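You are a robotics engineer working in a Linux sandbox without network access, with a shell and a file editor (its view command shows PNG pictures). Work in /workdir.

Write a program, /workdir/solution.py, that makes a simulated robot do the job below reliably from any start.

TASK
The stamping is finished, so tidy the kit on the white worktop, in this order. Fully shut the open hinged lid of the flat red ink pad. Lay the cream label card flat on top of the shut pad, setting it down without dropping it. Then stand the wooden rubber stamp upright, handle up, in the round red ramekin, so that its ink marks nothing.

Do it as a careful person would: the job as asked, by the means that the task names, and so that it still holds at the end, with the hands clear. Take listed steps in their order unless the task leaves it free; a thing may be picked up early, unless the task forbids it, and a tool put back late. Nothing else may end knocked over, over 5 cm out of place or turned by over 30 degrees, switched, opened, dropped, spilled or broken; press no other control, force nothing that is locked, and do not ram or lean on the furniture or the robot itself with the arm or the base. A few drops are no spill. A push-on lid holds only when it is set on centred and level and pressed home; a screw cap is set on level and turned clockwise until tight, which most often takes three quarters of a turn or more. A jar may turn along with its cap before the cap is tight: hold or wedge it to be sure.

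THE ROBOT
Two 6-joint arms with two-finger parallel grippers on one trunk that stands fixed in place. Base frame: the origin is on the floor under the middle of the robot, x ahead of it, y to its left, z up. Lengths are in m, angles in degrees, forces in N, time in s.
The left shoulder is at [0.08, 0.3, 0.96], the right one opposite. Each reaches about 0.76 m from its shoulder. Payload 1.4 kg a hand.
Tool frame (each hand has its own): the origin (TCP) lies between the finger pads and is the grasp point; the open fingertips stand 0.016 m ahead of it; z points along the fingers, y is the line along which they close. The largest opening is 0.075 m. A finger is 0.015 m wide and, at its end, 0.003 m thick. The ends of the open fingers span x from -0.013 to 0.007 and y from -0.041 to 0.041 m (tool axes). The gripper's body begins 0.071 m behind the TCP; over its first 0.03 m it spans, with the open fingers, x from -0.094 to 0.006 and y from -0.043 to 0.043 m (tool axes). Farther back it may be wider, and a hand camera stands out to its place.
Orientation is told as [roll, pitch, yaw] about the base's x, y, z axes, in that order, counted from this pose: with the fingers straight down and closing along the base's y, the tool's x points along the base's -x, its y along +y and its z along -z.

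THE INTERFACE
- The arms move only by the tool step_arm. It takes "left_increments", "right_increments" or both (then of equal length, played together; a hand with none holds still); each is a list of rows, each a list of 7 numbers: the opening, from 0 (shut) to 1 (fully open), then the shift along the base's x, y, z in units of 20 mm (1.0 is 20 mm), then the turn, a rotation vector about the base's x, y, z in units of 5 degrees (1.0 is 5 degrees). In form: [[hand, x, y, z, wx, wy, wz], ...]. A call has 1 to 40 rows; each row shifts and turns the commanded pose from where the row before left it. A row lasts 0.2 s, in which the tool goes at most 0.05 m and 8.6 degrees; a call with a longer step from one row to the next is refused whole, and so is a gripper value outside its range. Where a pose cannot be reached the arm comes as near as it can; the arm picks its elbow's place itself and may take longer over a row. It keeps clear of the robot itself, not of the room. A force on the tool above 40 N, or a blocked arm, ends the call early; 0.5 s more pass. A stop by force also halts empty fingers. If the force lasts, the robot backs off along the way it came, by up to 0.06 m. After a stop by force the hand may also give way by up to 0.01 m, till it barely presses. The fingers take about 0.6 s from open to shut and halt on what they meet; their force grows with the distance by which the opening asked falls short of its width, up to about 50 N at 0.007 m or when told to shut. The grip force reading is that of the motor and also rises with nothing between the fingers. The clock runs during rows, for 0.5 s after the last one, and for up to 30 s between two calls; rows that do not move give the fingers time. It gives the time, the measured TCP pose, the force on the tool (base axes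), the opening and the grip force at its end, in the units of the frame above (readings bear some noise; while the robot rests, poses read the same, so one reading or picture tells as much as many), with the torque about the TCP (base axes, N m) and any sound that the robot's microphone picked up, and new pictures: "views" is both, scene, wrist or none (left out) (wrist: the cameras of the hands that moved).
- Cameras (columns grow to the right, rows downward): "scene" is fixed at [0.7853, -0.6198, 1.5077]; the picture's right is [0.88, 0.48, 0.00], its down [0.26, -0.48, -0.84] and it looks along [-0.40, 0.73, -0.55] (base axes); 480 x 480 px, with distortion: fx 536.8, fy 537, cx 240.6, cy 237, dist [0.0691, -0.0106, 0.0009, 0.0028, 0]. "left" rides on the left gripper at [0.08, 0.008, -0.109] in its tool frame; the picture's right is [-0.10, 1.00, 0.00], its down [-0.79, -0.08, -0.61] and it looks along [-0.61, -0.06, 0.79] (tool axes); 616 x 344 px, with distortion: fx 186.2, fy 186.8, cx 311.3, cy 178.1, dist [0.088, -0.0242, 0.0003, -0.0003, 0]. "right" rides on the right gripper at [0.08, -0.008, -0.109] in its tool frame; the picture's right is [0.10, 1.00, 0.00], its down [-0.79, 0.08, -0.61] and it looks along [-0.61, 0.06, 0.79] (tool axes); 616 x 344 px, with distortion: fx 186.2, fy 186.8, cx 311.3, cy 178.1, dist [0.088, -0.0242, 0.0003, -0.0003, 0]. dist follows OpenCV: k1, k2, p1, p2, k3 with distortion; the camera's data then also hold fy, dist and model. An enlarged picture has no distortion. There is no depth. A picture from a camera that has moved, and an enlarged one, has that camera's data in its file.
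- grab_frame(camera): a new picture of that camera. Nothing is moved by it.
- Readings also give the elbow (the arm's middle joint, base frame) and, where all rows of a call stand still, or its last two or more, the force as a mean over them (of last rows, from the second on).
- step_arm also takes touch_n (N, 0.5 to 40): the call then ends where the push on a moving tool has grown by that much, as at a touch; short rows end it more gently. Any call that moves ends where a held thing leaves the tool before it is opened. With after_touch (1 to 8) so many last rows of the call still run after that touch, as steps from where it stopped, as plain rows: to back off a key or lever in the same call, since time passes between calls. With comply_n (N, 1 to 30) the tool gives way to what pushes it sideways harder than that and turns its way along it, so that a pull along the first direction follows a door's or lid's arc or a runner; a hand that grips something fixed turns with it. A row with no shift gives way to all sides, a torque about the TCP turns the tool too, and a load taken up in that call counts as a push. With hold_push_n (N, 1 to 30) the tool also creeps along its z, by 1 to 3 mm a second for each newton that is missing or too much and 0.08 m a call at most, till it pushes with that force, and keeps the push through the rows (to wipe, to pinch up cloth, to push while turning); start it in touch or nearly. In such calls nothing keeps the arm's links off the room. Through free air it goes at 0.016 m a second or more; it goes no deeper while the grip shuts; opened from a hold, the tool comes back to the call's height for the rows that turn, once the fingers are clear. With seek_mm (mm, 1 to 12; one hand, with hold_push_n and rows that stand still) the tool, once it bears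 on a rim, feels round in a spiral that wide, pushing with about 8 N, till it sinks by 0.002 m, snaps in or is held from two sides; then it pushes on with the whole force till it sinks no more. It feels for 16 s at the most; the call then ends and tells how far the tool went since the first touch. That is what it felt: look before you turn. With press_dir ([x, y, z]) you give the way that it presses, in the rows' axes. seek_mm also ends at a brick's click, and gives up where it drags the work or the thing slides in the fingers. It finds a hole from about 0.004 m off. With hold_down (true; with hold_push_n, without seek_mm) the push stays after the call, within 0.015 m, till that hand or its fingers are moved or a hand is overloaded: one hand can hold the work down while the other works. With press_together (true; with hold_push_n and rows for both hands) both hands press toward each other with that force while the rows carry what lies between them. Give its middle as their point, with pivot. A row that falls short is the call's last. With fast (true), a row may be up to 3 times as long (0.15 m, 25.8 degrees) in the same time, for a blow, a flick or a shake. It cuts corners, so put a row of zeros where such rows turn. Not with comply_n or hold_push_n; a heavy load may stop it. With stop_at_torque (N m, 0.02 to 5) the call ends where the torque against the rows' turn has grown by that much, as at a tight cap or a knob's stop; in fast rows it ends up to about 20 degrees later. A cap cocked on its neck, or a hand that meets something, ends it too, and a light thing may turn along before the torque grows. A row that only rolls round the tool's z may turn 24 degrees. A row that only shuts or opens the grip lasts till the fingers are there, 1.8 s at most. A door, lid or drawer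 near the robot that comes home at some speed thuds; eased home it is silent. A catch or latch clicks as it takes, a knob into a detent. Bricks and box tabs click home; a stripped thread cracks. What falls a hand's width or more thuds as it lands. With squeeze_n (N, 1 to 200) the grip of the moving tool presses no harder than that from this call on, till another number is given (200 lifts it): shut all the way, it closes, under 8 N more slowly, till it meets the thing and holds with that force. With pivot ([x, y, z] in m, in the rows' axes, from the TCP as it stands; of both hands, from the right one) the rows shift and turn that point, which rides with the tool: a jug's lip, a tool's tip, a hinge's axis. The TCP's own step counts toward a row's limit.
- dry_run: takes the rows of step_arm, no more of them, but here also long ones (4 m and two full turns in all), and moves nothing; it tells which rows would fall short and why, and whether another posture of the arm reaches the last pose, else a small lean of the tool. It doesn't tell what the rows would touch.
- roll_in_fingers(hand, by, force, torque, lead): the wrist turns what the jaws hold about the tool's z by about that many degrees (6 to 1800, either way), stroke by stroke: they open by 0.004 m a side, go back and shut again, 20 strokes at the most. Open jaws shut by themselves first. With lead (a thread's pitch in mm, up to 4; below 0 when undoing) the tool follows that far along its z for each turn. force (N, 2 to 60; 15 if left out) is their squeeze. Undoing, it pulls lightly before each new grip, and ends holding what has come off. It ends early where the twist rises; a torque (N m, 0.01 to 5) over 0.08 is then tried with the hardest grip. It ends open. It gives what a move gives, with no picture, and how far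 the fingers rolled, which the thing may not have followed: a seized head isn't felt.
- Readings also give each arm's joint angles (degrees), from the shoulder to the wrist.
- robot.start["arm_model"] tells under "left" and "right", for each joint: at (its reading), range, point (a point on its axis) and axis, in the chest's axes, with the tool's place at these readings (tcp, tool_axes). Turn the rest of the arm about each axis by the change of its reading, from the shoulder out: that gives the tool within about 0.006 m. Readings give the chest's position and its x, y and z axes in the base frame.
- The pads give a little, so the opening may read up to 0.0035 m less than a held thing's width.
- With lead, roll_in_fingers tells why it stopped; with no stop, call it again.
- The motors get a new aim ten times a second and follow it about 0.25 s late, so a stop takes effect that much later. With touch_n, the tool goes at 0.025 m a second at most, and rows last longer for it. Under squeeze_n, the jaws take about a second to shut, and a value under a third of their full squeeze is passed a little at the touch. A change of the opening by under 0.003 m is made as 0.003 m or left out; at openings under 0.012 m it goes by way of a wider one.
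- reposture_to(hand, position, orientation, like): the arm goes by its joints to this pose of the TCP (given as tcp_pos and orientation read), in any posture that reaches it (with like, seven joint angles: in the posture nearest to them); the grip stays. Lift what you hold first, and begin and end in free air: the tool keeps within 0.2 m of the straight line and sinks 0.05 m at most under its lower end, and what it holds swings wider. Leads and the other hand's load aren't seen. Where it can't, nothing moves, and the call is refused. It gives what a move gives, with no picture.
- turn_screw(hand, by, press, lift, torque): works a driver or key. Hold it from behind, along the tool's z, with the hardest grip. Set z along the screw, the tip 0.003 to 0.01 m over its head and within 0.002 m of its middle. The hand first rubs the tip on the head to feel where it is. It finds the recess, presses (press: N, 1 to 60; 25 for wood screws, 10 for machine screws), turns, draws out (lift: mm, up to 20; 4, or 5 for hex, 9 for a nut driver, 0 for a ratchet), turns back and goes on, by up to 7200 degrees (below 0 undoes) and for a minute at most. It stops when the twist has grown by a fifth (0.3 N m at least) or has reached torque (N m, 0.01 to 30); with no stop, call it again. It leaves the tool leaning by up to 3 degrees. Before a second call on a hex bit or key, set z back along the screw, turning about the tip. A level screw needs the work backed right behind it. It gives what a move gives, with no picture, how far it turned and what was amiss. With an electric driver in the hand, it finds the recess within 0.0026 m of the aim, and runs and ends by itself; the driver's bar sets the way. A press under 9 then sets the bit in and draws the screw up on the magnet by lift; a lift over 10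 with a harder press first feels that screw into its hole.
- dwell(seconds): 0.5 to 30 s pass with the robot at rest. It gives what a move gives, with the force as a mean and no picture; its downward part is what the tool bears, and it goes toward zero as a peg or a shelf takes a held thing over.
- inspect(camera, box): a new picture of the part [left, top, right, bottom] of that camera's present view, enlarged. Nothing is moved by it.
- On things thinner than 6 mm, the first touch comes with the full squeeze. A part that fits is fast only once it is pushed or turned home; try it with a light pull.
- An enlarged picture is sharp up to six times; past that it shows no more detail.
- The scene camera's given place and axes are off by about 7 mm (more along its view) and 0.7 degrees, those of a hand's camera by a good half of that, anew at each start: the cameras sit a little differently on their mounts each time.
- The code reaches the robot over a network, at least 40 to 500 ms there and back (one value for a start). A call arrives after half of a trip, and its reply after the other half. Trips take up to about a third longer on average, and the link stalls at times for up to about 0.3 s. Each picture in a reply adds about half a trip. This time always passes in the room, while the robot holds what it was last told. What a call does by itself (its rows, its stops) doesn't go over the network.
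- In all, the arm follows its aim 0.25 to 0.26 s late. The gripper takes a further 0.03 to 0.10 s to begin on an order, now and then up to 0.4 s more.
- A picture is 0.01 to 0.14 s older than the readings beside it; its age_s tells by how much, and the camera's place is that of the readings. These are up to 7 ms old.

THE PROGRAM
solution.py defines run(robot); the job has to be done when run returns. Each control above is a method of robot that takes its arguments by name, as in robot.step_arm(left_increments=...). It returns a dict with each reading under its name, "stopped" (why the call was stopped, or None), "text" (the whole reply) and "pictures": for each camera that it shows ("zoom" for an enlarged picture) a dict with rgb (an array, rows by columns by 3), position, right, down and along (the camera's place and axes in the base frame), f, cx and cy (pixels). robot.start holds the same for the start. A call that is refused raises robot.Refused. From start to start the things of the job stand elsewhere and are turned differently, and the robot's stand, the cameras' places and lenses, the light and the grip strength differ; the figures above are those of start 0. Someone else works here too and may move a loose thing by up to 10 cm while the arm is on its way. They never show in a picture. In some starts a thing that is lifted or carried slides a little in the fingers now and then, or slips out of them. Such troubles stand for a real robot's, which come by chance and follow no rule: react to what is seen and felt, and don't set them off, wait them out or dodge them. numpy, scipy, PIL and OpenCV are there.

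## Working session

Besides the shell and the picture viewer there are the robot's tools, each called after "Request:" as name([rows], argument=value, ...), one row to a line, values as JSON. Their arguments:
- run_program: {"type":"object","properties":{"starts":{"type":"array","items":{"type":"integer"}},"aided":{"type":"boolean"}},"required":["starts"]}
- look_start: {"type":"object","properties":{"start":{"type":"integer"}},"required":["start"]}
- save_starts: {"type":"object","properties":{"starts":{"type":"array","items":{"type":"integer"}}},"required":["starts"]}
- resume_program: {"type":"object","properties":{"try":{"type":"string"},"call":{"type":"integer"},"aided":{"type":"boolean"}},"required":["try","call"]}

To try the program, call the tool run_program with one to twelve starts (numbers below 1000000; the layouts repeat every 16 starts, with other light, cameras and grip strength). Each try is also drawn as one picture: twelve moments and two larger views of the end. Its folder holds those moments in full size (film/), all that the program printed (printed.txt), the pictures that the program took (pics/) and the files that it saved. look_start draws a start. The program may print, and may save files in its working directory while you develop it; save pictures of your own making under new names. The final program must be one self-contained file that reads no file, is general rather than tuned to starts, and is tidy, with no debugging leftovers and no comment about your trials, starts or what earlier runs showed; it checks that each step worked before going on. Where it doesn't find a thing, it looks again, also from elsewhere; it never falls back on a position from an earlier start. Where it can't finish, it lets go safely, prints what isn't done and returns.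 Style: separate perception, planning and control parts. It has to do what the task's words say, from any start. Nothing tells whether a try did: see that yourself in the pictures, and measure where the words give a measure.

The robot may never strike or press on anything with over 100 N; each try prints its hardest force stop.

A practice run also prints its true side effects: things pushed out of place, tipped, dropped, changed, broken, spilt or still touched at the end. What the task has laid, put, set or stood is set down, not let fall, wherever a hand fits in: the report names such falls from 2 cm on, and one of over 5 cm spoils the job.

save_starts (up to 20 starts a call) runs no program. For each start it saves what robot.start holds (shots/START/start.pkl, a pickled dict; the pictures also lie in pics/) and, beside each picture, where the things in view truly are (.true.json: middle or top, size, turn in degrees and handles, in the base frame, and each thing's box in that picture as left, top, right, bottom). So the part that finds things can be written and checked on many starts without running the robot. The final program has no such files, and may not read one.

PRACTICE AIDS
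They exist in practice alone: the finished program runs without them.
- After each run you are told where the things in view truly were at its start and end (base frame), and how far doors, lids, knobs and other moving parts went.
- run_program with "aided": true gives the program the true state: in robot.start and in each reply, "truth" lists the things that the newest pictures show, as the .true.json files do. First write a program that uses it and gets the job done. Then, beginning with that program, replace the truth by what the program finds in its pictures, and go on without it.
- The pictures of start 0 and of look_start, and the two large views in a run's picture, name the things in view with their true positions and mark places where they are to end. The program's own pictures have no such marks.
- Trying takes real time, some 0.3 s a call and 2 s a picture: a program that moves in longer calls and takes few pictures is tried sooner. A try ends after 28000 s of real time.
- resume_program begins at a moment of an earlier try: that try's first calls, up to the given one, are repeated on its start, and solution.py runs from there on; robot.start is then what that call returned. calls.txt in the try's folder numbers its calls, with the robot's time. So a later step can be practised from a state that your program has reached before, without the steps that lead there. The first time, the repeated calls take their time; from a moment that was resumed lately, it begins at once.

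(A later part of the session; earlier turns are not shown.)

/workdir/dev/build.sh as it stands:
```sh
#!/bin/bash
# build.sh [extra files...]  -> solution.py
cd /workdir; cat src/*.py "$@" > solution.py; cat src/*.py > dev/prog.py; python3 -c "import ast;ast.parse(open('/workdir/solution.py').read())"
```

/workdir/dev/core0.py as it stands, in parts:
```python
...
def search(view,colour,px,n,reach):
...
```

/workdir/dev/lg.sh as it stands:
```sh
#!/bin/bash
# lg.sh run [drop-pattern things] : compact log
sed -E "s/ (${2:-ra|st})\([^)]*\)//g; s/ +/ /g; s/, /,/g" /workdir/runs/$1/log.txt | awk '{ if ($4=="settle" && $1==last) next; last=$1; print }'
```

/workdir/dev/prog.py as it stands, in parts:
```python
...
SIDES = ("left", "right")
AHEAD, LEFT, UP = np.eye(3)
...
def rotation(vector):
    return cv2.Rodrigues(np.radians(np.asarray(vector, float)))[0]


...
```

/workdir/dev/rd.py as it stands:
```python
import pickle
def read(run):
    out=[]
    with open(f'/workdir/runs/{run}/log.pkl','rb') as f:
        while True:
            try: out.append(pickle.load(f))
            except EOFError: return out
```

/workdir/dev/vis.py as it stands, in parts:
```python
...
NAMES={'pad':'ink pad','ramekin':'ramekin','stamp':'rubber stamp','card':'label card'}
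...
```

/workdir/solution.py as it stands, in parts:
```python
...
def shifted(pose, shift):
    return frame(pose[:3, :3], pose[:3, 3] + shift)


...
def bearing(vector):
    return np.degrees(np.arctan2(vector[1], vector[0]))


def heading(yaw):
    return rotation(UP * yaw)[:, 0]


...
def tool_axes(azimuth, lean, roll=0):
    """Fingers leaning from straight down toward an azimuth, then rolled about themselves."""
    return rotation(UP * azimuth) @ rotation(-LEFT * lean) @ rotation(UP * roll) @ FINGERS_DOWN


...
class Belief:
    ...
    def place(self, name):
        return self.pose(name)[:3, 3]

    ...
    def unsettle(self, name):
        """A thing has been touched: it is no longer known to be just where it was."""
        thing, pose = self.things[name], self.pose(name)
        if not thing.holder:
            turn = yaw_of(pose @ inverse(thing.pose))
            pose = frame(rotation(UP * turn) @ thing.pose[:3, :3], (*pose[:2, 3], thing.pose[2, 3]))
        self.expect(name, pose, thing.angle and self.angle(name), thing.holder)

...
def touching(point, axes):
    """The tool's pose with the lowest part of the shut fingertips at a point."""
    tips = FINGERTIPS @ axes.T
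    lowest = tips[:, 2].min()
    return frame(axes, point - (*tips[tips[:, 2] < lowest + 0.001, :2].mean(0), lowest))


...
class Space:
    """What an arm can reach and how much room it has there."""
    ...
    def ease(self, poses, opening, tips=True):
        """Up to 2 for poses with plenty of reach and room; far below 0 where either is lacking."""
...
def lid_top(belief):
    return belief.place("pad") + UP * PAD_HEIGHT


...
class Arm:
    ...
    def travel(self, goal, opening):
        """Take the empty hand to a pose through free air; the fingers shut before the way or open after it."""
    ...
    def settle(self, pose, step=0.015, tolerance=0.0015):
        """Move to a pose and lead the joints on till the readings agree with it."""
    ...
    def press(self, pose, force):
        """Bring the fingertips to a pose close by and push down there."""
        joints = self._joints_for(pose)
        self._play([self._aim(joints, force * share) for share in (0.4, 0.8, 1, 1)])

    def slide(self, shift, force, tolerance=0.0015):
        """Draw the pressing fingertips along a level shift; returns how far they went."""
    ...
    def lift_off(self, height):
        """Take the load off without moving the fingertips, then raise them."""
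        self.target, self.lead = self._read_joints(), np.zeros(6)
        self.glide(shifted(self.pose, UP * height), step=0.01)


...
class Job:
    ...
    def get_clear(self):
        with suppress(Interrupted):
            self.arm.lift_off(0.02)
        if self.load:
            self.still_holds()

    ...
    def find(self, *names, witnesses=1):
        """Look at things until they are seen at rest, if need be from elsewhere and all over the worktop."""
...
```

```bash
cd /workdir; for r in 024_start236 024_start228 022_start9 020_start220; do echo $r; dev/lg.sh $r 'ra|st|ca' | awk '/== tip_lid/{f=1} f' | grep -v '  v0' | head -7 | cut -c1-150; done; cat > dev/moves.py <<'E'
# all big moves of loose things not held: distance of nearest TCP to the thing when the move was first noticed
from rp import *
import glob,os
for p in sys.argv[1:]:
  for d in sorted(glob.glob(f'/workdir/runs/{p}*')):
    run=os.path.basename(d); L=read(run); n=0; last={}; out=''
    for k,kw,rep in L:
        if k=='before': continue
        n+=k!='start'
        if 'left_tcp_pos' in rep: T=[np.array(rep[s+'_tcp_pos']) for s in SIDES]; tm=rep.get('time_s')
        for t in rep.get('truth',[]):
            if t['name'] not in NAMES.values(): continue
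            c=np.array(t['centre']); dist=min(np.linalg.norm(p-c) for p in T)
            if t['name'] in last:
                c0,d0,n0,stop=last[t['name']]; d1=min(np.linalg.norm(p-c0) for p in T)
                if not stop and np.linalg.norm((c-c0)[:2])>.012 and d0>.05 :
                    out+=f" {t['name'][:6]}@{n0}-{n} d{d0*1000:.0f}->{d1*1000:.0f} by{((c-c0)[:2]*1000).round().astype(int).tolist()}"; last[t['name']]=(c,dist,n,True); continue
                if stop: continue
            last[t['name']]=(c,dist,n,dist<.03)
    if out: print(run[1:],out)
E
cd dev; python3 moves.py 018 019 02
```

```text
024_start236
== tip_lid 15
 v016 sc saw prsce want moved E pa(604,-39,0,y-160,t0) lid92.8 e381
 v017 ri saw prsc- want moved E pa(604,-38,0,y-160,t0) lid92.8 e381
 18 24s l travel tip[321,306,259] err[-0.1,-2.3,0.1] w75.0 T pa(602,-41,0,y-160,t0) lid92.2
 19 25s r grip tip[305,-194,264] err[-1.6,0.5,2.2] w0.0 T pa(602,-41,0,y-160,t0) lid92.2
 20 28s r travel tip[604,-110,135] err[0.4,-0.0,2.3] w0.0 T pa(602,-41,0,y-160,t0) lid92.2
 v021 ri saw p---- want p moved E pa(603,-39,0,y-160,t0) lid92.6 e381
024_start228
== tip_lid 25
 v026 sc saw prs-- want moved E pa(641,18,0,y83,t0) lid92.9 e380
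 v027 ri saw prsc- want moved E pa(641,17,0,y83,t0) lid93.1 e380
 28 48s l grip tip[533,194,159] err[0.5,-0.2,-0.9] w0.0 T pa(638,17,0,y83,t0) lid92.2
 29 50s l travel tip[550,35,123] err[-3.1,-2.5,-4.4] w0.0 T pa(638,17,0,y83,t0) lid92.2
 v030 le saw p---- want p moved E pa(641,17,0,y83,t0) lid93.2 e381
 31 52s l glide tip[577,25,84] err[-1.8,-0.2,-5.9] w0.0 T pa(638,17,0,y83,t0) lid92.2
022_start9
== tip_lid 15
 v016 sc saw prsce want moved E pa(529,125,0,y172,t0) lid93.0 e380
 v017 ri saw prsc- want moved E pa(529,125,0,y172,t0) lid93.0 e380
 18 25s l grip tip[473,136,180] err[0.2,0.7,-2.2] w0.0 T pa(526,125,0,y174,t0) lid92.2
 19 30s l travel tip[495,61,129] err[-1.1,0.4,-3.0] w0.0 T pa(526,125,0,y174,t0) lid92.2
 v020 le saw p--c- want p moved E pa(529,126,0,y173,t0) lid92.9 e380
 21 32s l glide tip[521,62,91] err[0.2,-2.7,0.8] w0.0 T pa(526,125,0,y174,t0) lid92.2
020_start220
== tip_lid 20
 v021 sc saw pr-c- want moved E pa(603,-39,0,y-160,t0) lid92.0 e379
 v022 le saw prsc- want moved E pa(602,-40,0,y-160,t0) lid92.1 e378
 23 40s r grip tip[439,29,172] err[-0.3,1.6,0.0] w0.0 T pa(602,-41,0,y-160,t0) lid92.2
 24 45s r travel tip[604,-112,136] err[2.0,-1.1,3.2] w0.0 T pa(602,-41,0,y-160,t0) lid92.2
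 v025 sc saw p--c- want p moved E pa(602,-40,0,y-160,t0) lid92.1 e378
 26 48s r glide tip[623,-99,92] err[-0.7,1.5,2.1] w0.0 T pa(602,-41,0,y-160,t0) lid92.2
18_start200  label @35-36 d260->72 by[44, 22]
18_start202  ink pa@29-30 d92->44 by[-25, -62]
18_start206  label @50-51 d390->57 by[-52, 26]
18_start207  ink pa@20-21 d127->106 by[0, -68]
18_start9  ink pa@22-23 d90->48 by[71, -3]
19_start215  label @53-54 d64->19 by[10, 63]
19_start217  label @49-50 d404->74 by[-49, -1]
20_start220  ink pa@29-30 d95->47 by[64, 70]
20_start222  label @58-59 d56->18 by[-76, 37]Traceback (most recent call last):
  File "/workdir/dev/moves.py", line 6, in <module>
    run=os.path.basename(d); L=read(run); n=0; last={}; out=''
                               ~~~~^^^^^
  File "/workdir/dev/rd.py", line 4, in read
    with open(f'/workdir/runs/{run}/log.pkl','rb') as f:
         ~~~~^^^^^^^^^^^^^^^^^^^^^^^^^^^^^^^^^^^^^
FileNotFoundError: [Errno 2] No such file or directory: '/workdir/runs/021_start0/log.pkl'
```

```bash
cd /workdir; dev/lg.sh 024_start228 'ra|st|ca' | awk '/== tip_lid/{f=1} f' | head -32 | cut -c1-150; ls runs/024_start228/film | head -3; cd dev; python3 - <<'E'
from rp import *
import glob,os
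# pad displacement during every sweep, in the pad's frame
for d in sorted(glob.glob('/workdir/runs/0[12]*')):
    if not os.path.exists(d+'/log.txt'): continue
    import re
    t=open(d+'/log.txt').read().split('\n')
    for i,l in enumerate(t):
        if ' brush ' in l:
            prev=[x for x in t[:i] if ' T pa' in x]
            if not prev: break
            a,b=[re.search(r'T pa\((-?\d+),(-?\d+),-?\d+,y(-?\d+).*lid(\S+)',x) for x in (prev[-1],l)]
            if not(a and b): break
            A,B=np.array(a.groups(),float),np.array(b.groups(),float); v=(B-A)[:2]@rotation(UP*A[2])[:2,:2]
            if np.abs(v).max()>1.5: print(os.path.basename(d)[1:],v.round(),'yaw',A[2],B[2],'lid',A[3],B[3])
            break
E
```

```text
== tip_lid 25
 v026 sc saw prs-- want moved E pa(641,18,0,y83,t0) lid92.9 e380
 v027 ri saw prsc- want moved E pa(641,17,0,y83,t0) lid93.1 e380
 28 48s l grip tip[533,194,159] err[0.5,-0.2,-0.9] w0.0 T pa(638,17,0,y83,t0) lid92.2
 29 50s l travel tip[550,35,123] err[-3.1,-2.5,-4.4] w0.0 T pa(638,17,0,y83,t0) lid92.2
 v030 le saw p---- want p moved E pa(641,17,0,y83,t0) lid93.2 e381
 31 52s l glide tip[577,25,84] err[-1.8,-0.2,-5.9] w0.0 T pa(638,17,0,y83,t0) lid92.2
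 v032 le saw p---- want p moved E pa(641,18,0,y83,t0) lid93.2 e381
 33 54s l glide tip[581,23,71] err[2.1,-2.0,3.4] w0.0 T pa(638,17,0,y83,t0) lid92.2
 v034 le saw p---- want p moved E pa(641,18,0,y83,t0) lid93.2 e381
 35 58s l brush tip[652,15,54] err[0.0,-1.1,4.7] w0.0 T pa(690,9,0,y82,t0) lid80.5
 36 59s l glide tip[652,16,91] err[0.1,-0.3,6.8] w0.0 T pa(690,9,0,y82,t0) lid80.5
 v037 le saw p---- want p moved p E pa(692,10,-0,y82,t0) lid82.1 e381
 v038 sc saw p---- want p moved p E pa(690,9,-0,y82,t0) lid81.1 e381
 v040 le saw p---- want p moved E pa(690,9,-0,y82,t0) lid80.9 e381
== tip_lid 40
 v041 sc saw pr--- want moved E pa(690,9,-0,y82,t0) lid80.8 e381
 v042 ri saw prsc- want moved E pa(693,9,0,y83,t0) lid83.5 e381
 43 68s l travel tip[613,28,126] err[0.6,-0.9,-1.1] w0.0 T pa(690,9,0,y82,t0) lid80.5
 v044 le saw p---- want p moved E pa(693,11,0,y83,t0) lid82.4 e381
 45 70s l glide tip[646,17,94] err[3.7,0.2,0.3] w0.0 T pa(690,9,0,y82,t0) lid80.5
 v046 le saw p---- want p moved E pa(692,11,0,y83,t0) lid81.8 e381
 47 72s l glide tip[642,17,68] err[-0.5,0.4,-3.7] w0.0 T pa(690,9,0,y82,t0) lid80.5
 v048 le saw p---- want p moved E pa(692,11,0,y83,t0) lid81.5 e381
 49 75s l brush tip[702,11,49] err[-1.4,1.3,-0.0] w0.0 T pa(690,9,0,y82,t0) lid3.6
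 50 77s l glide tip[702,11,85] err[-1.8,2.1,1.3] w0.0 T pa(690,9,0,y82,t0) lid3.6
 v051 le saw p---- want p moved E pa(691,12,0,y82,t0) lid3.0 e381
== press_lid 51
 v052 sc saw p---- want moved E pa(690,12,0,y82,t0) lid3.2 e381
 v053 ri saw prsc- want moved E pa(691,11,0,y82,t0) lid3.4 e381
 54 80s l travel tip[712,11,76] err[-1.5,0.2,-0.8] w0.0 T pa(690,9,0,y82,t0) lid3.6
 v055 le saw p---- want p moved E pa(691,12,0,y82,t0) lid3.3 e381
00_0s.png
01_20s.png
02_41s.png
13_start10 [ 2. -2.] yaw -8.0 -9.0 lid 92.2 3.6
13_start2 [-21. -85.] yaw 108.0 103.0 lid 92.2 95.6
13_start9 [-54. -36.] yaw 174.0 161.0 lid 92.2 76.4
14_start9 [69. 67.] yaw 174.0 178.0 lid 92.2 3.6
18_start9 [-71.  -4.] yaw 174.0 159.0 lid 92.2 91.9
20_start220 [-84. -44.] yaw -160.0 -179.0 lid 92.2 92.4
22_start9 [-44. -55.] yaw 174.0 174.0 lid 92.2 3.7
24_start228 [ -2. -53.] yaw 83.0 82.0 lid 92.2 80.5
24_start236 [-95. -10.] yaw -160.0 -162.0 lid 92.2 3.6
```

```bash
cd /workdir; ls runs/024_start236 | grep -v '^v' ; cat runs/024_start236/printed.txt; for r in 018_start202 013_start2 014_start9 018_start9; do echo $r; dev/lg.sh $r 'ra|st|ca' | awk '/== tip_lid/{f=1} f' | grep -E ' brush| glide|==' | head -6 | cut -c1-150; done
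```

```text
calls.txt
film
film.png
log.pkl
log.txt
pics
printed.txt
solution.py
Looking anew: no hand has the reach and the room to push the pad
Looking anew: no hand has the reach and the room to push the pad
Not done: push the pad back to its place (no hand has the reach and the room to push the pad).
Done: the pad is shut, the card lies on it and the stamp stands in the ramekin.
tip15 press28 return44 return57 return69 drag71 drag85 pinch99 put111 grasp128 put142 review165 calls 172 sim 220s real 379s
018_start202
== tip_lid 13
 19 27s l glide tip[619,218,89] err[0.1,0.2,-1.7] w0.0 T pa(609,143,0,y-8,t0) lid92.2
 21 28s l glide tip[619,216,64] err[-0.3,-1.8,-5.1] w0.0 T pa(609,143,0,y-8,t0) lid92.2
 23 32s l brush tip[607,133,48] err[-0.2,0.6,-0.1] w0.0 T pa(609,143,0,y-8,t0) lid3.7
 24 34s l glide tip[609,132,85] err[1.9,-0.1,1.8] w0.0 T pa(609,143,0,y-8,t0) lid3.6
== press_lid 25
013_start2
== tip_lid 26
 32 56s l glide tip[351,127,87] err[1.7,1.4,0.2] w0.0 T pa(418,147,0,y108,t0) lid92.2
 33 61s l brush tip[431,151,48] err[0.4,-2.0,0.0] w0.0 T pa(505,153,0,y103,t0) lid95.6
 34 62s l glide tip[429,152,74] err[-1.4,-1.1,-3.6] w0.0 T pa(505,153,0,y103,t0) lid95.6
== tip_lid 37
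 42 70s l glide tip[428,137,83] err[0.2,-0.7,-0.9] w0.0 T pa(505,153,0,y103,t0) lid95.6
014_start9
== tip_lid 13
 18 29s l glide tip[521,50,83] err[1.6,-1.3,-2.6] w0.0 T pa(526,125,0,y174,t0) lid92.2
 20 34s l brush tip[529,137,45] err[-1.7,-0.1,-2.6] w0.0 T pa(450,66,0,y178,t0) lid3.6
 21 36s l glide tip[531,136,81] err[0.4,-1.3,3.2] w0.0 T pa(450,66,0,y178,t0) lid3.6
== press_lid 23
 28 44s l glide tip[458,87,33] err[1.6,0.2,2.5] w0.0 T pa(450,66,0,y178,t0) lid3.6
018_start9
== tip_lid 13
 19 32s l glide tip[522,63,92] err[0.6,-1.8,1.4] w0.0 T pa(526,125,0,y174,t0) lid92.2
 21 34s l glide tip[521,64,66] err[-0.3,-0.2,-3.2] w0.0 T pa(526,125,0,y174,t0) lid92.2
 23 38s l brush tip[532,139,45] err[1.0,1.7,-3.2] w0.0 T pa(597,122,0,y159,t0) lid91.9
 24 39s l glide tip[532,139,80] err[1.1,1.7,-2.5] w0.0 T pa(597,122,0,y159,t0) lid91.9
== press_lid 25
```

```bash
cd /workdir; cat dev/x_push.py; ls -d runs/021* runs/023* runs/009*; for r in runs/021* runs/023*; do echo $r; cat $r/printed.txt | cut -c1-200; done
```

```text
# ---- dev: pretend the pad was shoved, push it back, stop
_tip=Job.press_lid
def _t(self):
    _tip(self); b=self.belief
    if self.pad_is_shut() and np.linalg.norm(self.pad_shove)<.04:
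        sp=Space(b,'left',('pad','lid','edge','other hand')); pts=apply(b.pose('pad'),box((*-PAD_HALF,0),(*PAD_HALF,.01))); r=np.random.default_rng(int(b.place('pad')[1]%1*1e5))
        for _ in range(99):
            d=heading(r.uniform(0,360))*r.uniform(.06,.09); q=np.vstack([pts-d*k for k in(.3,.5,.7)])
            if sp.distance(q).min()>.01 and q[:,0].min()>b.place('edge')[0] and q[:,0].max()<b.place('edge')[0]+.33 and np.linalg.norm(b.place('pad')-d*.6-b.place('card'))>.11: break
        self.pad_shove+=d; _log('== SHOVE',(d*1000).round())
Job.press_lid=_t
Job.lay_card=Job.stand_stamp=Job.review=lambda self:None
runs/009_start5
runs/009_start7
runs/021_start0
runs/023_start2
runs/023_start220
runs/023_start224
runs/023_start9
runs/021_start0
up [[0.2543, 0.3003, 1.0877], [-0.2, -24.5, -0.1], None] ['stopped', 'text', 'time_s', "left joints allow a turn about the tool's z of", 'truth', 'pictures']
DRY every row is in reach ['stopped', 'text', 'every row is in reach', 'truth', 'pictures']
DRY left hand would fall short: row 1 (row 1: joint 4 at its end (1 is at the shoulder); short by 0.55 m and 0.0 degrees; no clear posture reaches the last pose from here)
still [[0.2543, 0.3003, 1.0877], [-0.2, -24.6, -0.1], None] ['stopped', 'text', 'time_s', "left joints allow a turn about the tool's z of", 'truth', 'pictures']
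rep [[0.2549, 0.2998, 1.0868], [0.0, -25.0, -0.3], None] ['stopped', 'text', 'time_s', 'truth', 'pictures']
0.7999999999999998 time_s: 4.0
left_tcp_pos: [0.2549, 0.2998, 1.0868]
left_orientation: [0.0, -25.0, -0.3]
left_contact_force: [1.6, 0.9, 1.7]
left_moment: [0.03, 0.04, 0.02]
left_grip_width: 0.0749
left_gripper_force: 
still [[0.2549, 0.2998, 1.0867], [0.0, -25.0, -0.3], None] ['stopped', 'text', 'time_s', "left joints allow a turn about the tool's z of", 'truth', 'pictures']
DRY left hand would fall short: row 1 (row 1: joint 4 at its end (1 is at the shoulder); short by 0.547 m and 0.0 degrees; no clear posture reaches the last pose from here)
runs/023_start2
Done: the pad is shut, the card lies on it and the stamp stands in the ramekin.
tip13 press25 return37 return50 return58 calls 66 sim 82s real 131s
runs/023_start220
Done: the pad is shut, the card lies on it and the stamp stands in the ramekin.
tip22 press34 return49 return60 calls 73 sim 113s real 170s
runs/023_start224
Looking anew: no hand has the reach and the room to push the pad
Looking anew: no hand has the reach and the room to push the pad
Not done: push the pad back to its place (no hand has the reach and the room to push the pad).
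Done: the pad is shut, the card lies on it and the stamp stands in the ramekin.
tip22 press35 return47 return60 return72 calls 74 sim 114s real 164s
runs/023_start9
Done: the pad is shut, the card lies on it and the stamp stands in the ramekin.
tip15 press27 return38 return51 return64 calls 76 sim 112s real 174s
```

```bash
cd /workdir; ls runs/009_start5 | head -20 | tr '\n' ' '; grep -n -i -E 'slide|centre|==' runs/009_start5/log.txt runs/009_start7/log.txt | cut -c1-230 | head -40; ls -d runs/022* runs/020*; grep -l -i "return" runs/02[0-2]*/printed.txt
```

```text
calls.txt film film.png log.pkl log.txt pics printed.txt solution.py v005.jpg v006.jpg v007.jpg v009.jpg v011.jpg v013.jpg v017.jpg v019.jpg v024.jpg v026.jpg v028.jpg v030.jpg runs/009_start5/log.txt:12:== tip_lid 11
runs/009_start5/log.txt:19:== press_lid 17
runs/009_start5/log.txt:29:== drag_card 24
runs/009_start5/log.txt:39:    36    66s l slide tip[401, -6, 10] err[10.3, 3.4, 8.0] w0.0 T pa(533,172,0,y-143,t0) ra(480,432,0,y-123,t0) st(630,303,0,y116,t0) ca(415,6,0,y150,t0) lid0.0
runs/009_start5/log.txt:42:== drag_card 38
runs/009_start5/log.txt:49:    46    81s l slide tip[399, 2, 9] err[12.0, -2.4, 6.8] w0.0 T pa(534,170,0,y-143,t0) ra(480,432,0,y-123,t0) st(630,303,0,y116,t0) ca(397,8,0,y154,t0) lid0.0
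runs/009_start5/log.txt:52:== carry_card 48
runs/009_start5/log.txt:102:== drag_card 116
runs/009_start7/log.txt:12:== tip_lid 11
runs/009_start7/log.txt:20:== press_lid 18
runs/009_start7/log.txt:31:== drag_card 26
runs/009_start7/log.txt:38:    33    60s l slide tip[400, 79, 7] err[8.3, -0.3, 5.0] w0.0 T pa(547,27,0,y-88,t0) ra(614,323,0,y31,t0) st(476,328,0,y157,t0) ca(397,78,0,y-2,t0) lid-0.0
runs/009_start7/log.txt:41:== drag_card 35
runs/009_start7/log.txt:48:    42    73s l slide tip[402, 80, 7] err[6.5, -0.7, 4.3] w0.0 T pa(547,27,0,y-88,t0) ra(614,323,0,y31,t0) st(476,328,0,y157,t0) ca(392,79,0,y-2,t0) lid0.0
runs/009_start7/log.txt:51:== carry_card 44
runs/009_start7/log.txt:78:== drag_card 77
runs/009_start7/log.txt:90:    93   156s l slide tip[555, 19, 25] err[1.5, 5.9, 2.7] w0.0 T pa(544,11,0,y-88,t0) ra(614,323,0,y31,t0) st(476,328,0,y157,t0) ca(552,34,18,y-82,t0) lid-0.0
runs/009_start7/log.txt:99:== drag_card 102
runs/009_start7/log.txt:108:   113   188s l slide tip[552, 4, 24] err[-0.8, 5.7, 3.1] w0.0 T pa(542,-7,0,y-88,t0) ra(614,323,0,y31,t0) st(476,328,0,y157,t0) ca(550,15,18,y-81,t0) lid0.0
runs/009_start7/log.txt:117:== drag_card 122
runs/009_start7/log.txt:126:   134   219s l slide tip[550, -16, 24] err[2.8, 5.7, 3.3] w0.0 T pa(536,-25,0,y-88,t0) ra(614,323,0,y31,t0) st(476,328,0,y157,t0) ca(546,-4,18,y-81,t0) lid0.0
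runs/009_start7/log.txt:135:== drag_card 143
runs/009_start7/log.txt:143:   150   246s r slide tip[544, -27, 25] err[3.6, 2.5, 4.3] w0.0 T pa(527,-36,0,y-86,t0) ra(614,323,0,y31,t0) st(476,328,0,y157,t0) ca(536,-17,18,y-79,t0) lid0.0
runs/009_start7/log.txt:147:== drag_card 154
runs/009_start7/log.txt:154:   163   265s r slide tip[534, -40, 25] err[6.5, 3.1, 3.5] w0.0 T pa(518,-47,0,y-84,t0) ra(614,323,0,y31,t0) st(476,328,0,y157,t0) ca(528,-31,18,y-77,t0) lid0.0
runs/009_start7/log.txt:159:== drag_card 169
runs/009_start7/log.txt:166:   176   285s r slide tip[522, -49, 25] err[5.5, 3.2, 3.3] w0.0 T pa(511,-52,0,y-82,t0) ra(614,323,0,y31,t0) st(476,328,0,y157,t0) ca(520,-38,18,y-75,t0) lid-0.0
runs/009_start7/log.txt:170:== drag_card 180
runs/009_start7/log.txt:177:   187   302s r slide tip[513, -56, 24] err[4.0, 3.5, 2.4] w0.0 T pa(506,-57,0,y-80,t0) ra(614,323,0,y31,t0) st(476,328,0,y157,t0) ca(514,-45,18,y-73,t0) lid-0.0
runs/009_start7/log.txt:181:== drag_card 191
runs/009_start7/log.txt:188:   198   319s r slide tip[511, -60, 24] err[5.1, 3.1, 2.6] w0.0 T pa(502,-63,0,y-79,t0) ra(614,323,0,y31,t0) st(476,328,0,y157,t0) ca(509,-51,18,y-71,t0) lid0.0
runs/009_start7/log.txt:192:== drag_card 202
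runs/009_start7/log.txt:199:   209   336s r slide tip[506, -66, 24] err[4.2, 4.1, 2.4] w0.0 T pa(497,-67,0,y-78,t0) ra(614,323,0,y31,t0) st(476,328,0,y157,t0) ca(505,-56,18,y-70,t0) lid0.0
runs/009_start7/log.txt:203:== drag_card 213
runs/009_start7/log.txt:210:   220   353s r slide tip[501, -70, 23] err[4.6, 4.2, 2.5] w0.0 T pa(493,-71,0,y-77,t0) ra(614,323,0,y31,t0) st(476,328,0,y157,t0) ca(500,-61,18,y-69,t0) lid0.0
runs/009_start7/log.txt:225:== drag_card 236
runs/009_start7/log.txt:234:   248   397s l slide tip[498, -70, 24] err[-0.1, 5.8, 3.4] w0.0 T pa(490,-77,0,y-76,t0) ra(614,323,0,y31,t0) st(476,328,0,y157,t0) ca(498,-67,18,y-68,t0) lid0.0
runs/009_start7/log.txt:237:== drag_card 250
runs/009_start7/log.txt:244:   258   412s l slide tip[501, -72, 23] err[0.3, 5.1, 2.1] w0.0 T pa(491,-83,0,y-76,t0) ra(614,323,0,y31,t0) st(476,328,0,y157,t0) ca(499,-74,18,y-67,t0) lid0.0
runs/009_start7/log.txt:258:== drag_card 273
runs/020_start214
runs/020_start220
runs/020_start221
runs/020_start222
runs/020_start223
runs/020_start231
runs/022_start2
runs/022_start220
runs/022_start223
runs/022_start224
runs/022_start225
runs/022_start9
runs/022_start9/printed.txt
```

```bash
cd /workdir; dev/lg.sh 022_start9 'ra|st|ca' | awk '/== return/{f=1} f' | grep -v '  v0' | grep -v ' v[0-9]' | head -24 | cut -c1-150; grep -n -A22 'def return_pad' runs/022_start9/solution.py | head -50
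```

```text
== return_pad 41
 44 63s l travel tip[584,172,81] err[2.5,-0.0,8.6] w0.0 T pa(577,174,0,y174,t0) lid-0.0
 46 65s l glide tip[582,170,23] err[-0.8,0.7,-3.3] w0.0 T pa(577,174,0,y174,t0) lid-0.0
 48 67s l settle tip[582,170,27] err[-0.6,0.5,-0.3] w0.0 T pa(577,174,0,y174,t0) lid0.0
 49 68s l press tip[580,168,21] err[-3.5,-1.1,-1.1] w0.0 T pa(581,175,0,y174,t0) lid0.0
 52 72s l slide tip[550,143,22] err[-1.4,2.0,-1.3] w0.0 T pa(567,166,0,y174,t0) lid0.0
 53 74s l glide tip[549,144,74] err[-0.8,0.7,2.0] w0.0 T pa(567,166,0,y174,t0) lid0.0
== return_pad 54
 57 78s l travel tip[571,167,74] err[-1.2,2.7,2.4] w0.0 T pa(567,166,0,y174,t0) lid0.0
 59 80s l glide tip[569,163,22] err[-2.4,0.8,-4.5] w0.0 T pa(567,165,0,y174,t0) lid-0.0
 61 82s l settle tip[571,162,27] err[-0.1,-0.2,0.0] w0.0 T pa(567,165,0,y174,t0) lid0.0
 62 84s l press tip[567,162,20] err[-3.4,-0.8,-2.1] w0.0 T pa(571,167,0,y174,t0) lid0.0
 66 88s l slide tip[545,142,22] err[-2.5,-1.2,-2.0] w0.0 T pa(566,164,0,y174,t0) lid0.0
 67 90s l glide tip[545,141,71] err[-0.5,-1.0,-0.5] w0.0 T pa(567,165,0,y174,t0) lid0.0
== return_pad 68
 71 93s l travel tip[572,162,71] err[0.5,-0.8,-1.0] w0.0 T pa(567,164,0,y174,t0) lid0.0
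 73 95s l glide tip[569,161,24] err[-0.8,0.0,-2.7] w0.0 T pa(567,164,0,y174,t0) lid0.0
 74 96s l settle tip[570,161,25] err[0.1,-0.1,-1.5] w0.0 T pa(567,164,0,y174,t0) lid-0.0
 75 98s l press tip[564,157,19] err[-5.7,-4.1,-1.9] w0.0 T pa(572,166,0,y174,t0) lid0.0
 78 101s l slide tip[546,141,20] err[-3.8,-3.6,-2.2] w0.0 T pa(565,161,0,y173,t0) lid0.0
 79 103s l glide tip[546,141,72] err[0.4,-0.1,1.9] w0.0 T pa(564,162,0,y172,t0) lid0.0
== return_pad 80
 83 106s l travel tip[566,165,71] err[-1.4,4.7,-0.7] w0.0 T pa(564,161,0,y172,t0) lid0.0
 88 111s l glide tip[568,156,23] err[-0.7,1.1,-3.6] w0.0 T pa(564,161,0,y172,t0) lid0.0
1942:    def return_pad(self):
1943-        """Slide the shut pad back toward its place after it has shifted under the hand."""
1944-        shift = self.pad_shove * (0.85 * PAD_LEEWAY / np.linalg.norm(self.pad_shove) - 1)
1945-        with self.pushing_pad():
1946-            self.drag("pad", lambda: plan_pad_drag(self.belief, shift), lid_top, lambda belief: [shift])
1947-
1948-    # ---- step 2: the card
1949-
1950-    def card_is_laid(self, leeway=CARD_LEEWAY):
1951-        offset = card_off_centre(self.belief)
1952-        return offset is not None and (abs(offset) < leeway).all()
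1953-
1954-    def lay_card(self):
1955-        nudges = []
1956-
1957-        def step():
1958-            if self.load:
1959-                self.put_card(self.arm.pose)
1960-            elif card_off_centre(self.belief) is not None:
1961-                nudges.append(self.nudge_card())
1962-            elif card_can_be_pinched(self.belief):
1963-                self.pinch_card()
1964-            else:
```

```bash
cd /workdir; cat > dev/x_top.py <<'E'

# ---- dev: how well does the shut pad follow a drag on its top
def _trials(self):
    b=self.belief; arm=self.arm; out=[]; sense=-1
    for lean,force,roll in [(35,12,0),(35,12,0),(50,12,0),(50,12,0),(62,12,0),(62,12,0),(50,20,0),(50,20,0),(62,12,90),(62,12,90),(50,12,90),(50,12,90)]:
        az=bearing(b.place('pad')-b.arms[arm.side].foot); axes=tool_axes(az,lean,roll); pose=touching(lid_top(b),axes)
        if Space(b,arm.side).ease([pose,shifted(pose,UP*.05)],0,tips=False)<-5: out.append(f'{lean}/{force}/{roll}:x'); continue
        try:
            arm.travel(shifted(pose,UP*.05),0); self.find('pad'); pose=touching(lid_top(b),axes)
            p0=np.array(_T['ink pad']['centre'])
            arm.settle(shifted(pose,UP*.005),tolerance=.0025); arm.press(pose,force)
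            gone=arm.slide(heading(az)*.025*sense,force); arm.lift_off(.05); b.unsettle('pad'); self.find('pad')
            d=(np.array(_T['ink pad']['centre'])-p0)@heading(az)
            out.append(f'{lean}/{force}/{roll}:{d*1000:.0f}of{gone@heading(az)*1000:.0f}')
        except Interrupted as e: out.append('stop'); self.get_clear()
        sense=-sense
    print(' '.join(out))
Job.lay_card=_trials
Job.stand_stamp=Job.review=lambda self:None
E
dev/build.sh dev/hook.py dev/x_top.py; tail -5 solution.py
```

```text
        except Interrupted as e: out.append('stop'); self.get_clear()
        sense=-sense
    print(' '.join(out))
Job.lay_card=_trials
Job.stand_stamp=Job.review=lambda self:None
```

Request:
run_program(starts=[224,228,9], aided=true)

```text
start 224: the program ran to its end; ended at 121 s after 75 calls; force stops 0; side effects: ink pad was pushed out of place; picture: runs/025_start224/film.png
truly, at the start (base frame, m): ink pad lid middle [0.642, 0.049, 0.955], turned to 92.2 degrees (shut 0.0, open 180.0); label card middle [0.424, 0.064, 0.911], turned 127.0 degrees; ink pad middle [0.659, 0.089, 0.917], turned 157.0 degrees; rubber stamp middle [0.426, 0.255, 0.949], turned -152.0 degrees; ramekin middle [0.627, 0.289, 0.933], turned -110.0 degrees; sponge middle [0.54, -0.395, 0.926]; dish cloth middle [0.536, -0.181, 0.911], its own corners [[0.381, -0.022, 0.911], [0.378, -0.325, 0.911], [0.682, -0.333, 0.911], [0.684, -0.031, 0.911]], 100% lying open; top drawer middle [0.624, 0.117, 0.786], slid to 0.0 (shut 0.0, open 0.475); second drawer middle [0.624, 0.117, 0.641], slid to 0.0 (shut 0.0, open 0.475)
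truly, at the end (base frame, m): ink pad lid middle [0.759, 0.077, 0.925], turned to 0.0 degrees (shut 0.0, open 180.0); label card middle [0.424, 0.064, 0.911], turned 127.0 degrees; ink pad middle [0.759, 0.077, 0.917], turned 156.0 degrees; rubber stamp middle [0.426, 0.255, 0.949], turned -152.0 degrees; ramekin middle [0.627, 0.289, 0.933], turned -110.0 degrees; top drawer middle [0.624, 0.117, 0.786], slid to 0.0 (shut 0.0, open 0.475); kraft soap box middle [0.76, 0.23, 0.926], turned -90.0 degrees; dish cloth middle [0.536, -0.181, 0.911], its own corners [[0.381, -0.022, 0.911], [0.378, -0.325, 0.911], [0.682, -0.333, 0.911], [0.684, -0.031, 0.911]], 100% lying open; sponge middle [0.54, -0.395, 0.926]; kraft soap box middle [0.76, 0.38, 0.926], turned -90.0 degrees
truly, parts that move: ink pad lid turns from 0 (shut) to 180 (open) degrees: 92.2 at the start, -0 to 92.2 on the way, 0 at the end; top drawer slides from 0 (shut) to 475 (open) mm: 0 at the start, 0 to 0 on the way, 0 at the end; second drawer slides from 0 (shut) to 475 (open) mm: 0 at the start, 0 to 0 on the way, 0 at the end; kettle switch turns from 0 (shut) to 14 (open) degrees: 0 at the start, 0 to 0 on the way, 0 at the end; kettle lid turns from 0 (shut) to 82 (open) degrees: -0 at the start, -0 to -0 on the way, -0 at the end
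35/12/0:x 35/12/0:x 50/12/0:x 50/12/0:x 62/12/0:x 62/12/0:x 50/20/0:x 50/20/0:x 62/12/90:32of-33 62/12/90:67of25 50/12/90:x 50/12/90:x
Done: the pad is shut, the card lies on it and the stamp stands in the ramekin.
tip17 press29 calls 75 sim 120s real 160s

start 228: the program ran to its end; ended at 169 s after 106 calls; force stops 0; side effects: ink pad was pushed out of place; picture: runs/025_start228/film.png
truly, at the start (base frame, m): ink pad lid middle [0.596, 0.023, 0.955], turned to 92.2 degrees (shut 0.0, open 180.0); label card middle [0.448, -0.02, 0.911], turned -3.0 degrees; ink pad middle [0.638, 0.017, 0.917], turned 83.0 degrees; rubber stamp middle [0.499, 0.401, 0.949], turned -17.0 degrees; ramekin middle [0.603, 0.348, 0.933], turned 179.0 degrees; dish cloth middle [0.536, -0.231, 0.911], its own corners [[0.381, -0.072, 0.911], [0.378, -0.375, 0.911], [0.682, -0.383, 0.911], [0.684, -0.081, 0.911]], 100% lying open; sponge middle [0.54, -0.445, 0.926]; top drawer middle [0.624, 0.067, 0.786], slid to 0.0 (shut 0.0, open 0.475)
truly, at the end (base frame, m): ink pad lid middle [0.681, -0.013, 0.925], turned to 0.0 degrees (shut 0.0, open 180.0); label card middle [0.448, -0.02, 0.911], turned -3.0 degrees; ink pad middle [0.68, -0.013, 0.917], turned 68.0 degrees; rubber stamp middle [0.499, 0.401, 0.949], turned -17.0 degrees; ramekin middle [0.603, 0.348, 0.933], turned 179.0 degrees; top drawer middle [0.624, 0.067, 0.786], slid to 0.0 (shut 0.0, open 0.475); kraft soap box middle [0.76, 0.18, 0.926], turned -90.0 degrees; kettle switch middle [0.773, -0.193, 0.948], turned to 0.0 degrees (shut 0.0, open 14.0); dish cloth middle [0.536, -0.231, 0.911], its own corners [[0.381, -0.072, 0.911], [0.378, -0.375, 0.911], [0.682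, -0.383, 0.911], [0.684, -0.081, 0.911]], 100% lying open; soap box lid middle [0.89, 0.18, 0.918], turned -90.0 degrees; kettle base cord middle [0.945, -0.11, 0.955]; kettle middle [0.797, -0.29, 1.024], turned -180.0 degrees; second drawer middle [0.624, 0.067, 0.641], slid to 0.0 (shut 0.0, open 0.475); kraft soap box middle [0.76, 0.33, 0.926], turned -90.0 degrees; kettle base middle [0.828, -0.29, 0.921], turned -180.0 degrees; kettle base plug middle [0.996, -0.08, 1.11], turned -90.0 degrees
truly, parts that move: ink pad lid turns from 0 (shut) to 180 (open) degrees: 92.2 at the start, -0 to 92.2 on the way, 0 at the end; top drawer slides from 0 (shut) to 475 (open) mm: 0 at the start, 0 to 0 on the way, 0 at the end; kettle switch turns from 0 (shut) to 14 (open) degrees: 0 at the start, 0 to 0 on the way, 0 at the end; second drawer slides from 0 (shut) to 475 (open) mm: 0 at the start, 0 to 0 on the way, 0 at the end; kettle lid turns from 0 (shut) to 82 (open) degrees: -0 at the start, -0 to -0 on the way, -0 at the end
35/12/0:x 35/12/0:x 50/12/0:0of-24 50/12/0:1of25 62/12/0:x 62/12/0:x 50/20/0:2of-24 50/20/0:-1of25 62/12/90:-1of-24 62/12/90:47of25 50/12/90:x 50/12/90:x
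Done: the pad is shut, the card lies on it and the stamp stands in the ramekin.
tip22 press35 calls 106 sim 169s real 207s

start 9: the program ran to its end; ended at 58 s after 39 calls; force stops 0; side effects: none; picture: runs/025_start9/film.png
truly, at the start (base frame, m): ink pad lid middle [0.521, 0.083, 0.955], turned to 92.2 degrees (shut 0.0, open 180.0); label card middle [0.538, -0.025, 0.911], turned 38.0 degrees; ink pad middle [0.526, 0.125, 0.917], turned 174.0 degrees; rubber stamp middle [0.414, 0.187, 0.949], turned 179.0 degrees; ramekin middle [0.467, 0.304, 0.933], turned -135.0 degrees; dish cloth middle [0.536, -0.281, 0.911], its own corners [[0.381, -0.122, 0.911], [0.378, -0.425, 0.911], [0.682, -0.433, 0.911], [0.684, -0.131, 0.911]], 100% lying open; sponge middle [0.54, -0.495, 0.926]; top drawer middle [0.624, 0.017, 0.786], slid to 0.0 (shut 0.0, open 0.475)
truly, at the end (base frame, m): ink pad lid middle [0.527, 0.125, 0.925], turned to 0.0 degrees (shut 0.0, open 180.0); label card middle [0.538, -0.025, 0.911], turned 38.0 degrees; ink pad middle [0.527, 0.124, 0.917], turned 174.0 degrees; rubber stamp middle [0.414, 0.187, 0.949], turned 179.0 degrees; ramekin middle [0.467, 0.304, 0.933], turned -135.0 degrees; kraft soap box middle [0.76, 0.13, 0.926], turned -90.0 degrees; top drawer middle [0.624, 0.017, 0.786], slid to 0.0 (shut 0.0, open 0.475); kraft soap box middle [0.76, 0.28, 0.926], turned -90.0 degrees; dish cloth middle [0.536, -0.281, 0.911], its own corners [[0.381, -0.122, 0.911], [0.378, -0.425, 0.911], [0.682, -0.433, 0.911], [0.684, -0.131, 0.911]], 100% lying open; soap box lid middle [0.89, 0.13, 0.918], turned -90.0 degrees; second drawer middle [0.624, 0.017, 0.641], slid to 0.0 (shut 0.0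, open 0.475); soap box lid middle [0.89, 0.28, 0.918], turned -90.0 degrees; goat milk soap bar middle [0.711, 0.515, 0.929], turned -87.0 degrees
truly, parts that move: ink pad lid turns from 0 (shut) to 180 (open) degrees: 92.2 at the start, -0 to 92.2 on the way, 0 at the end; top drawer slides from 0 (shut) to 475 (open) mm: 0 at the start, 0 to 0 on the way, 0 at the end; kettle switch turns from 0 (shut) to 14 (open) degrees: 0 at the start, 0 to 0 on the way, 0 at the end; second drawer slides from 0 (shut) to 475 (open) mm: 0 at the start, 0 to 0 on the way, 0 at the end
35/12/0:x 35/12/0:x 50/12/0:x 50/12/0:x 62/12/0:x 62/12/0:x 50/20/0:x 50/20/0:x 62/12/90:x 62/12/90:x 50/12/90:x 50/12/90:x
Done: the pad is shut, the card lies on it and the stamp stands in the ramekin.
tip15 press27 calls 39 sim 57s real 69s
```

```bash
cd /workdir
export OMP_NUM_THREADS=1 OPENBLAS_NUM_THREADS=1; dev/build.sh dev/hook.py; cd dev; time python3 mock.py 3 2>&1 | tail -5
```

```text
Done: the pad is shut, the card lies on it and the stamp stands in the ramekin.
tip18 press30 drag39 drag54 pinch67 put76 grasp88 put98 review117 calls 124 sim 128s real 29s
   card [-1. -7. 18.] stamp [-0.  0.  8.] lid 0
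real	0m30.317s
user	0m29.708s
sys	0m0.441s
```

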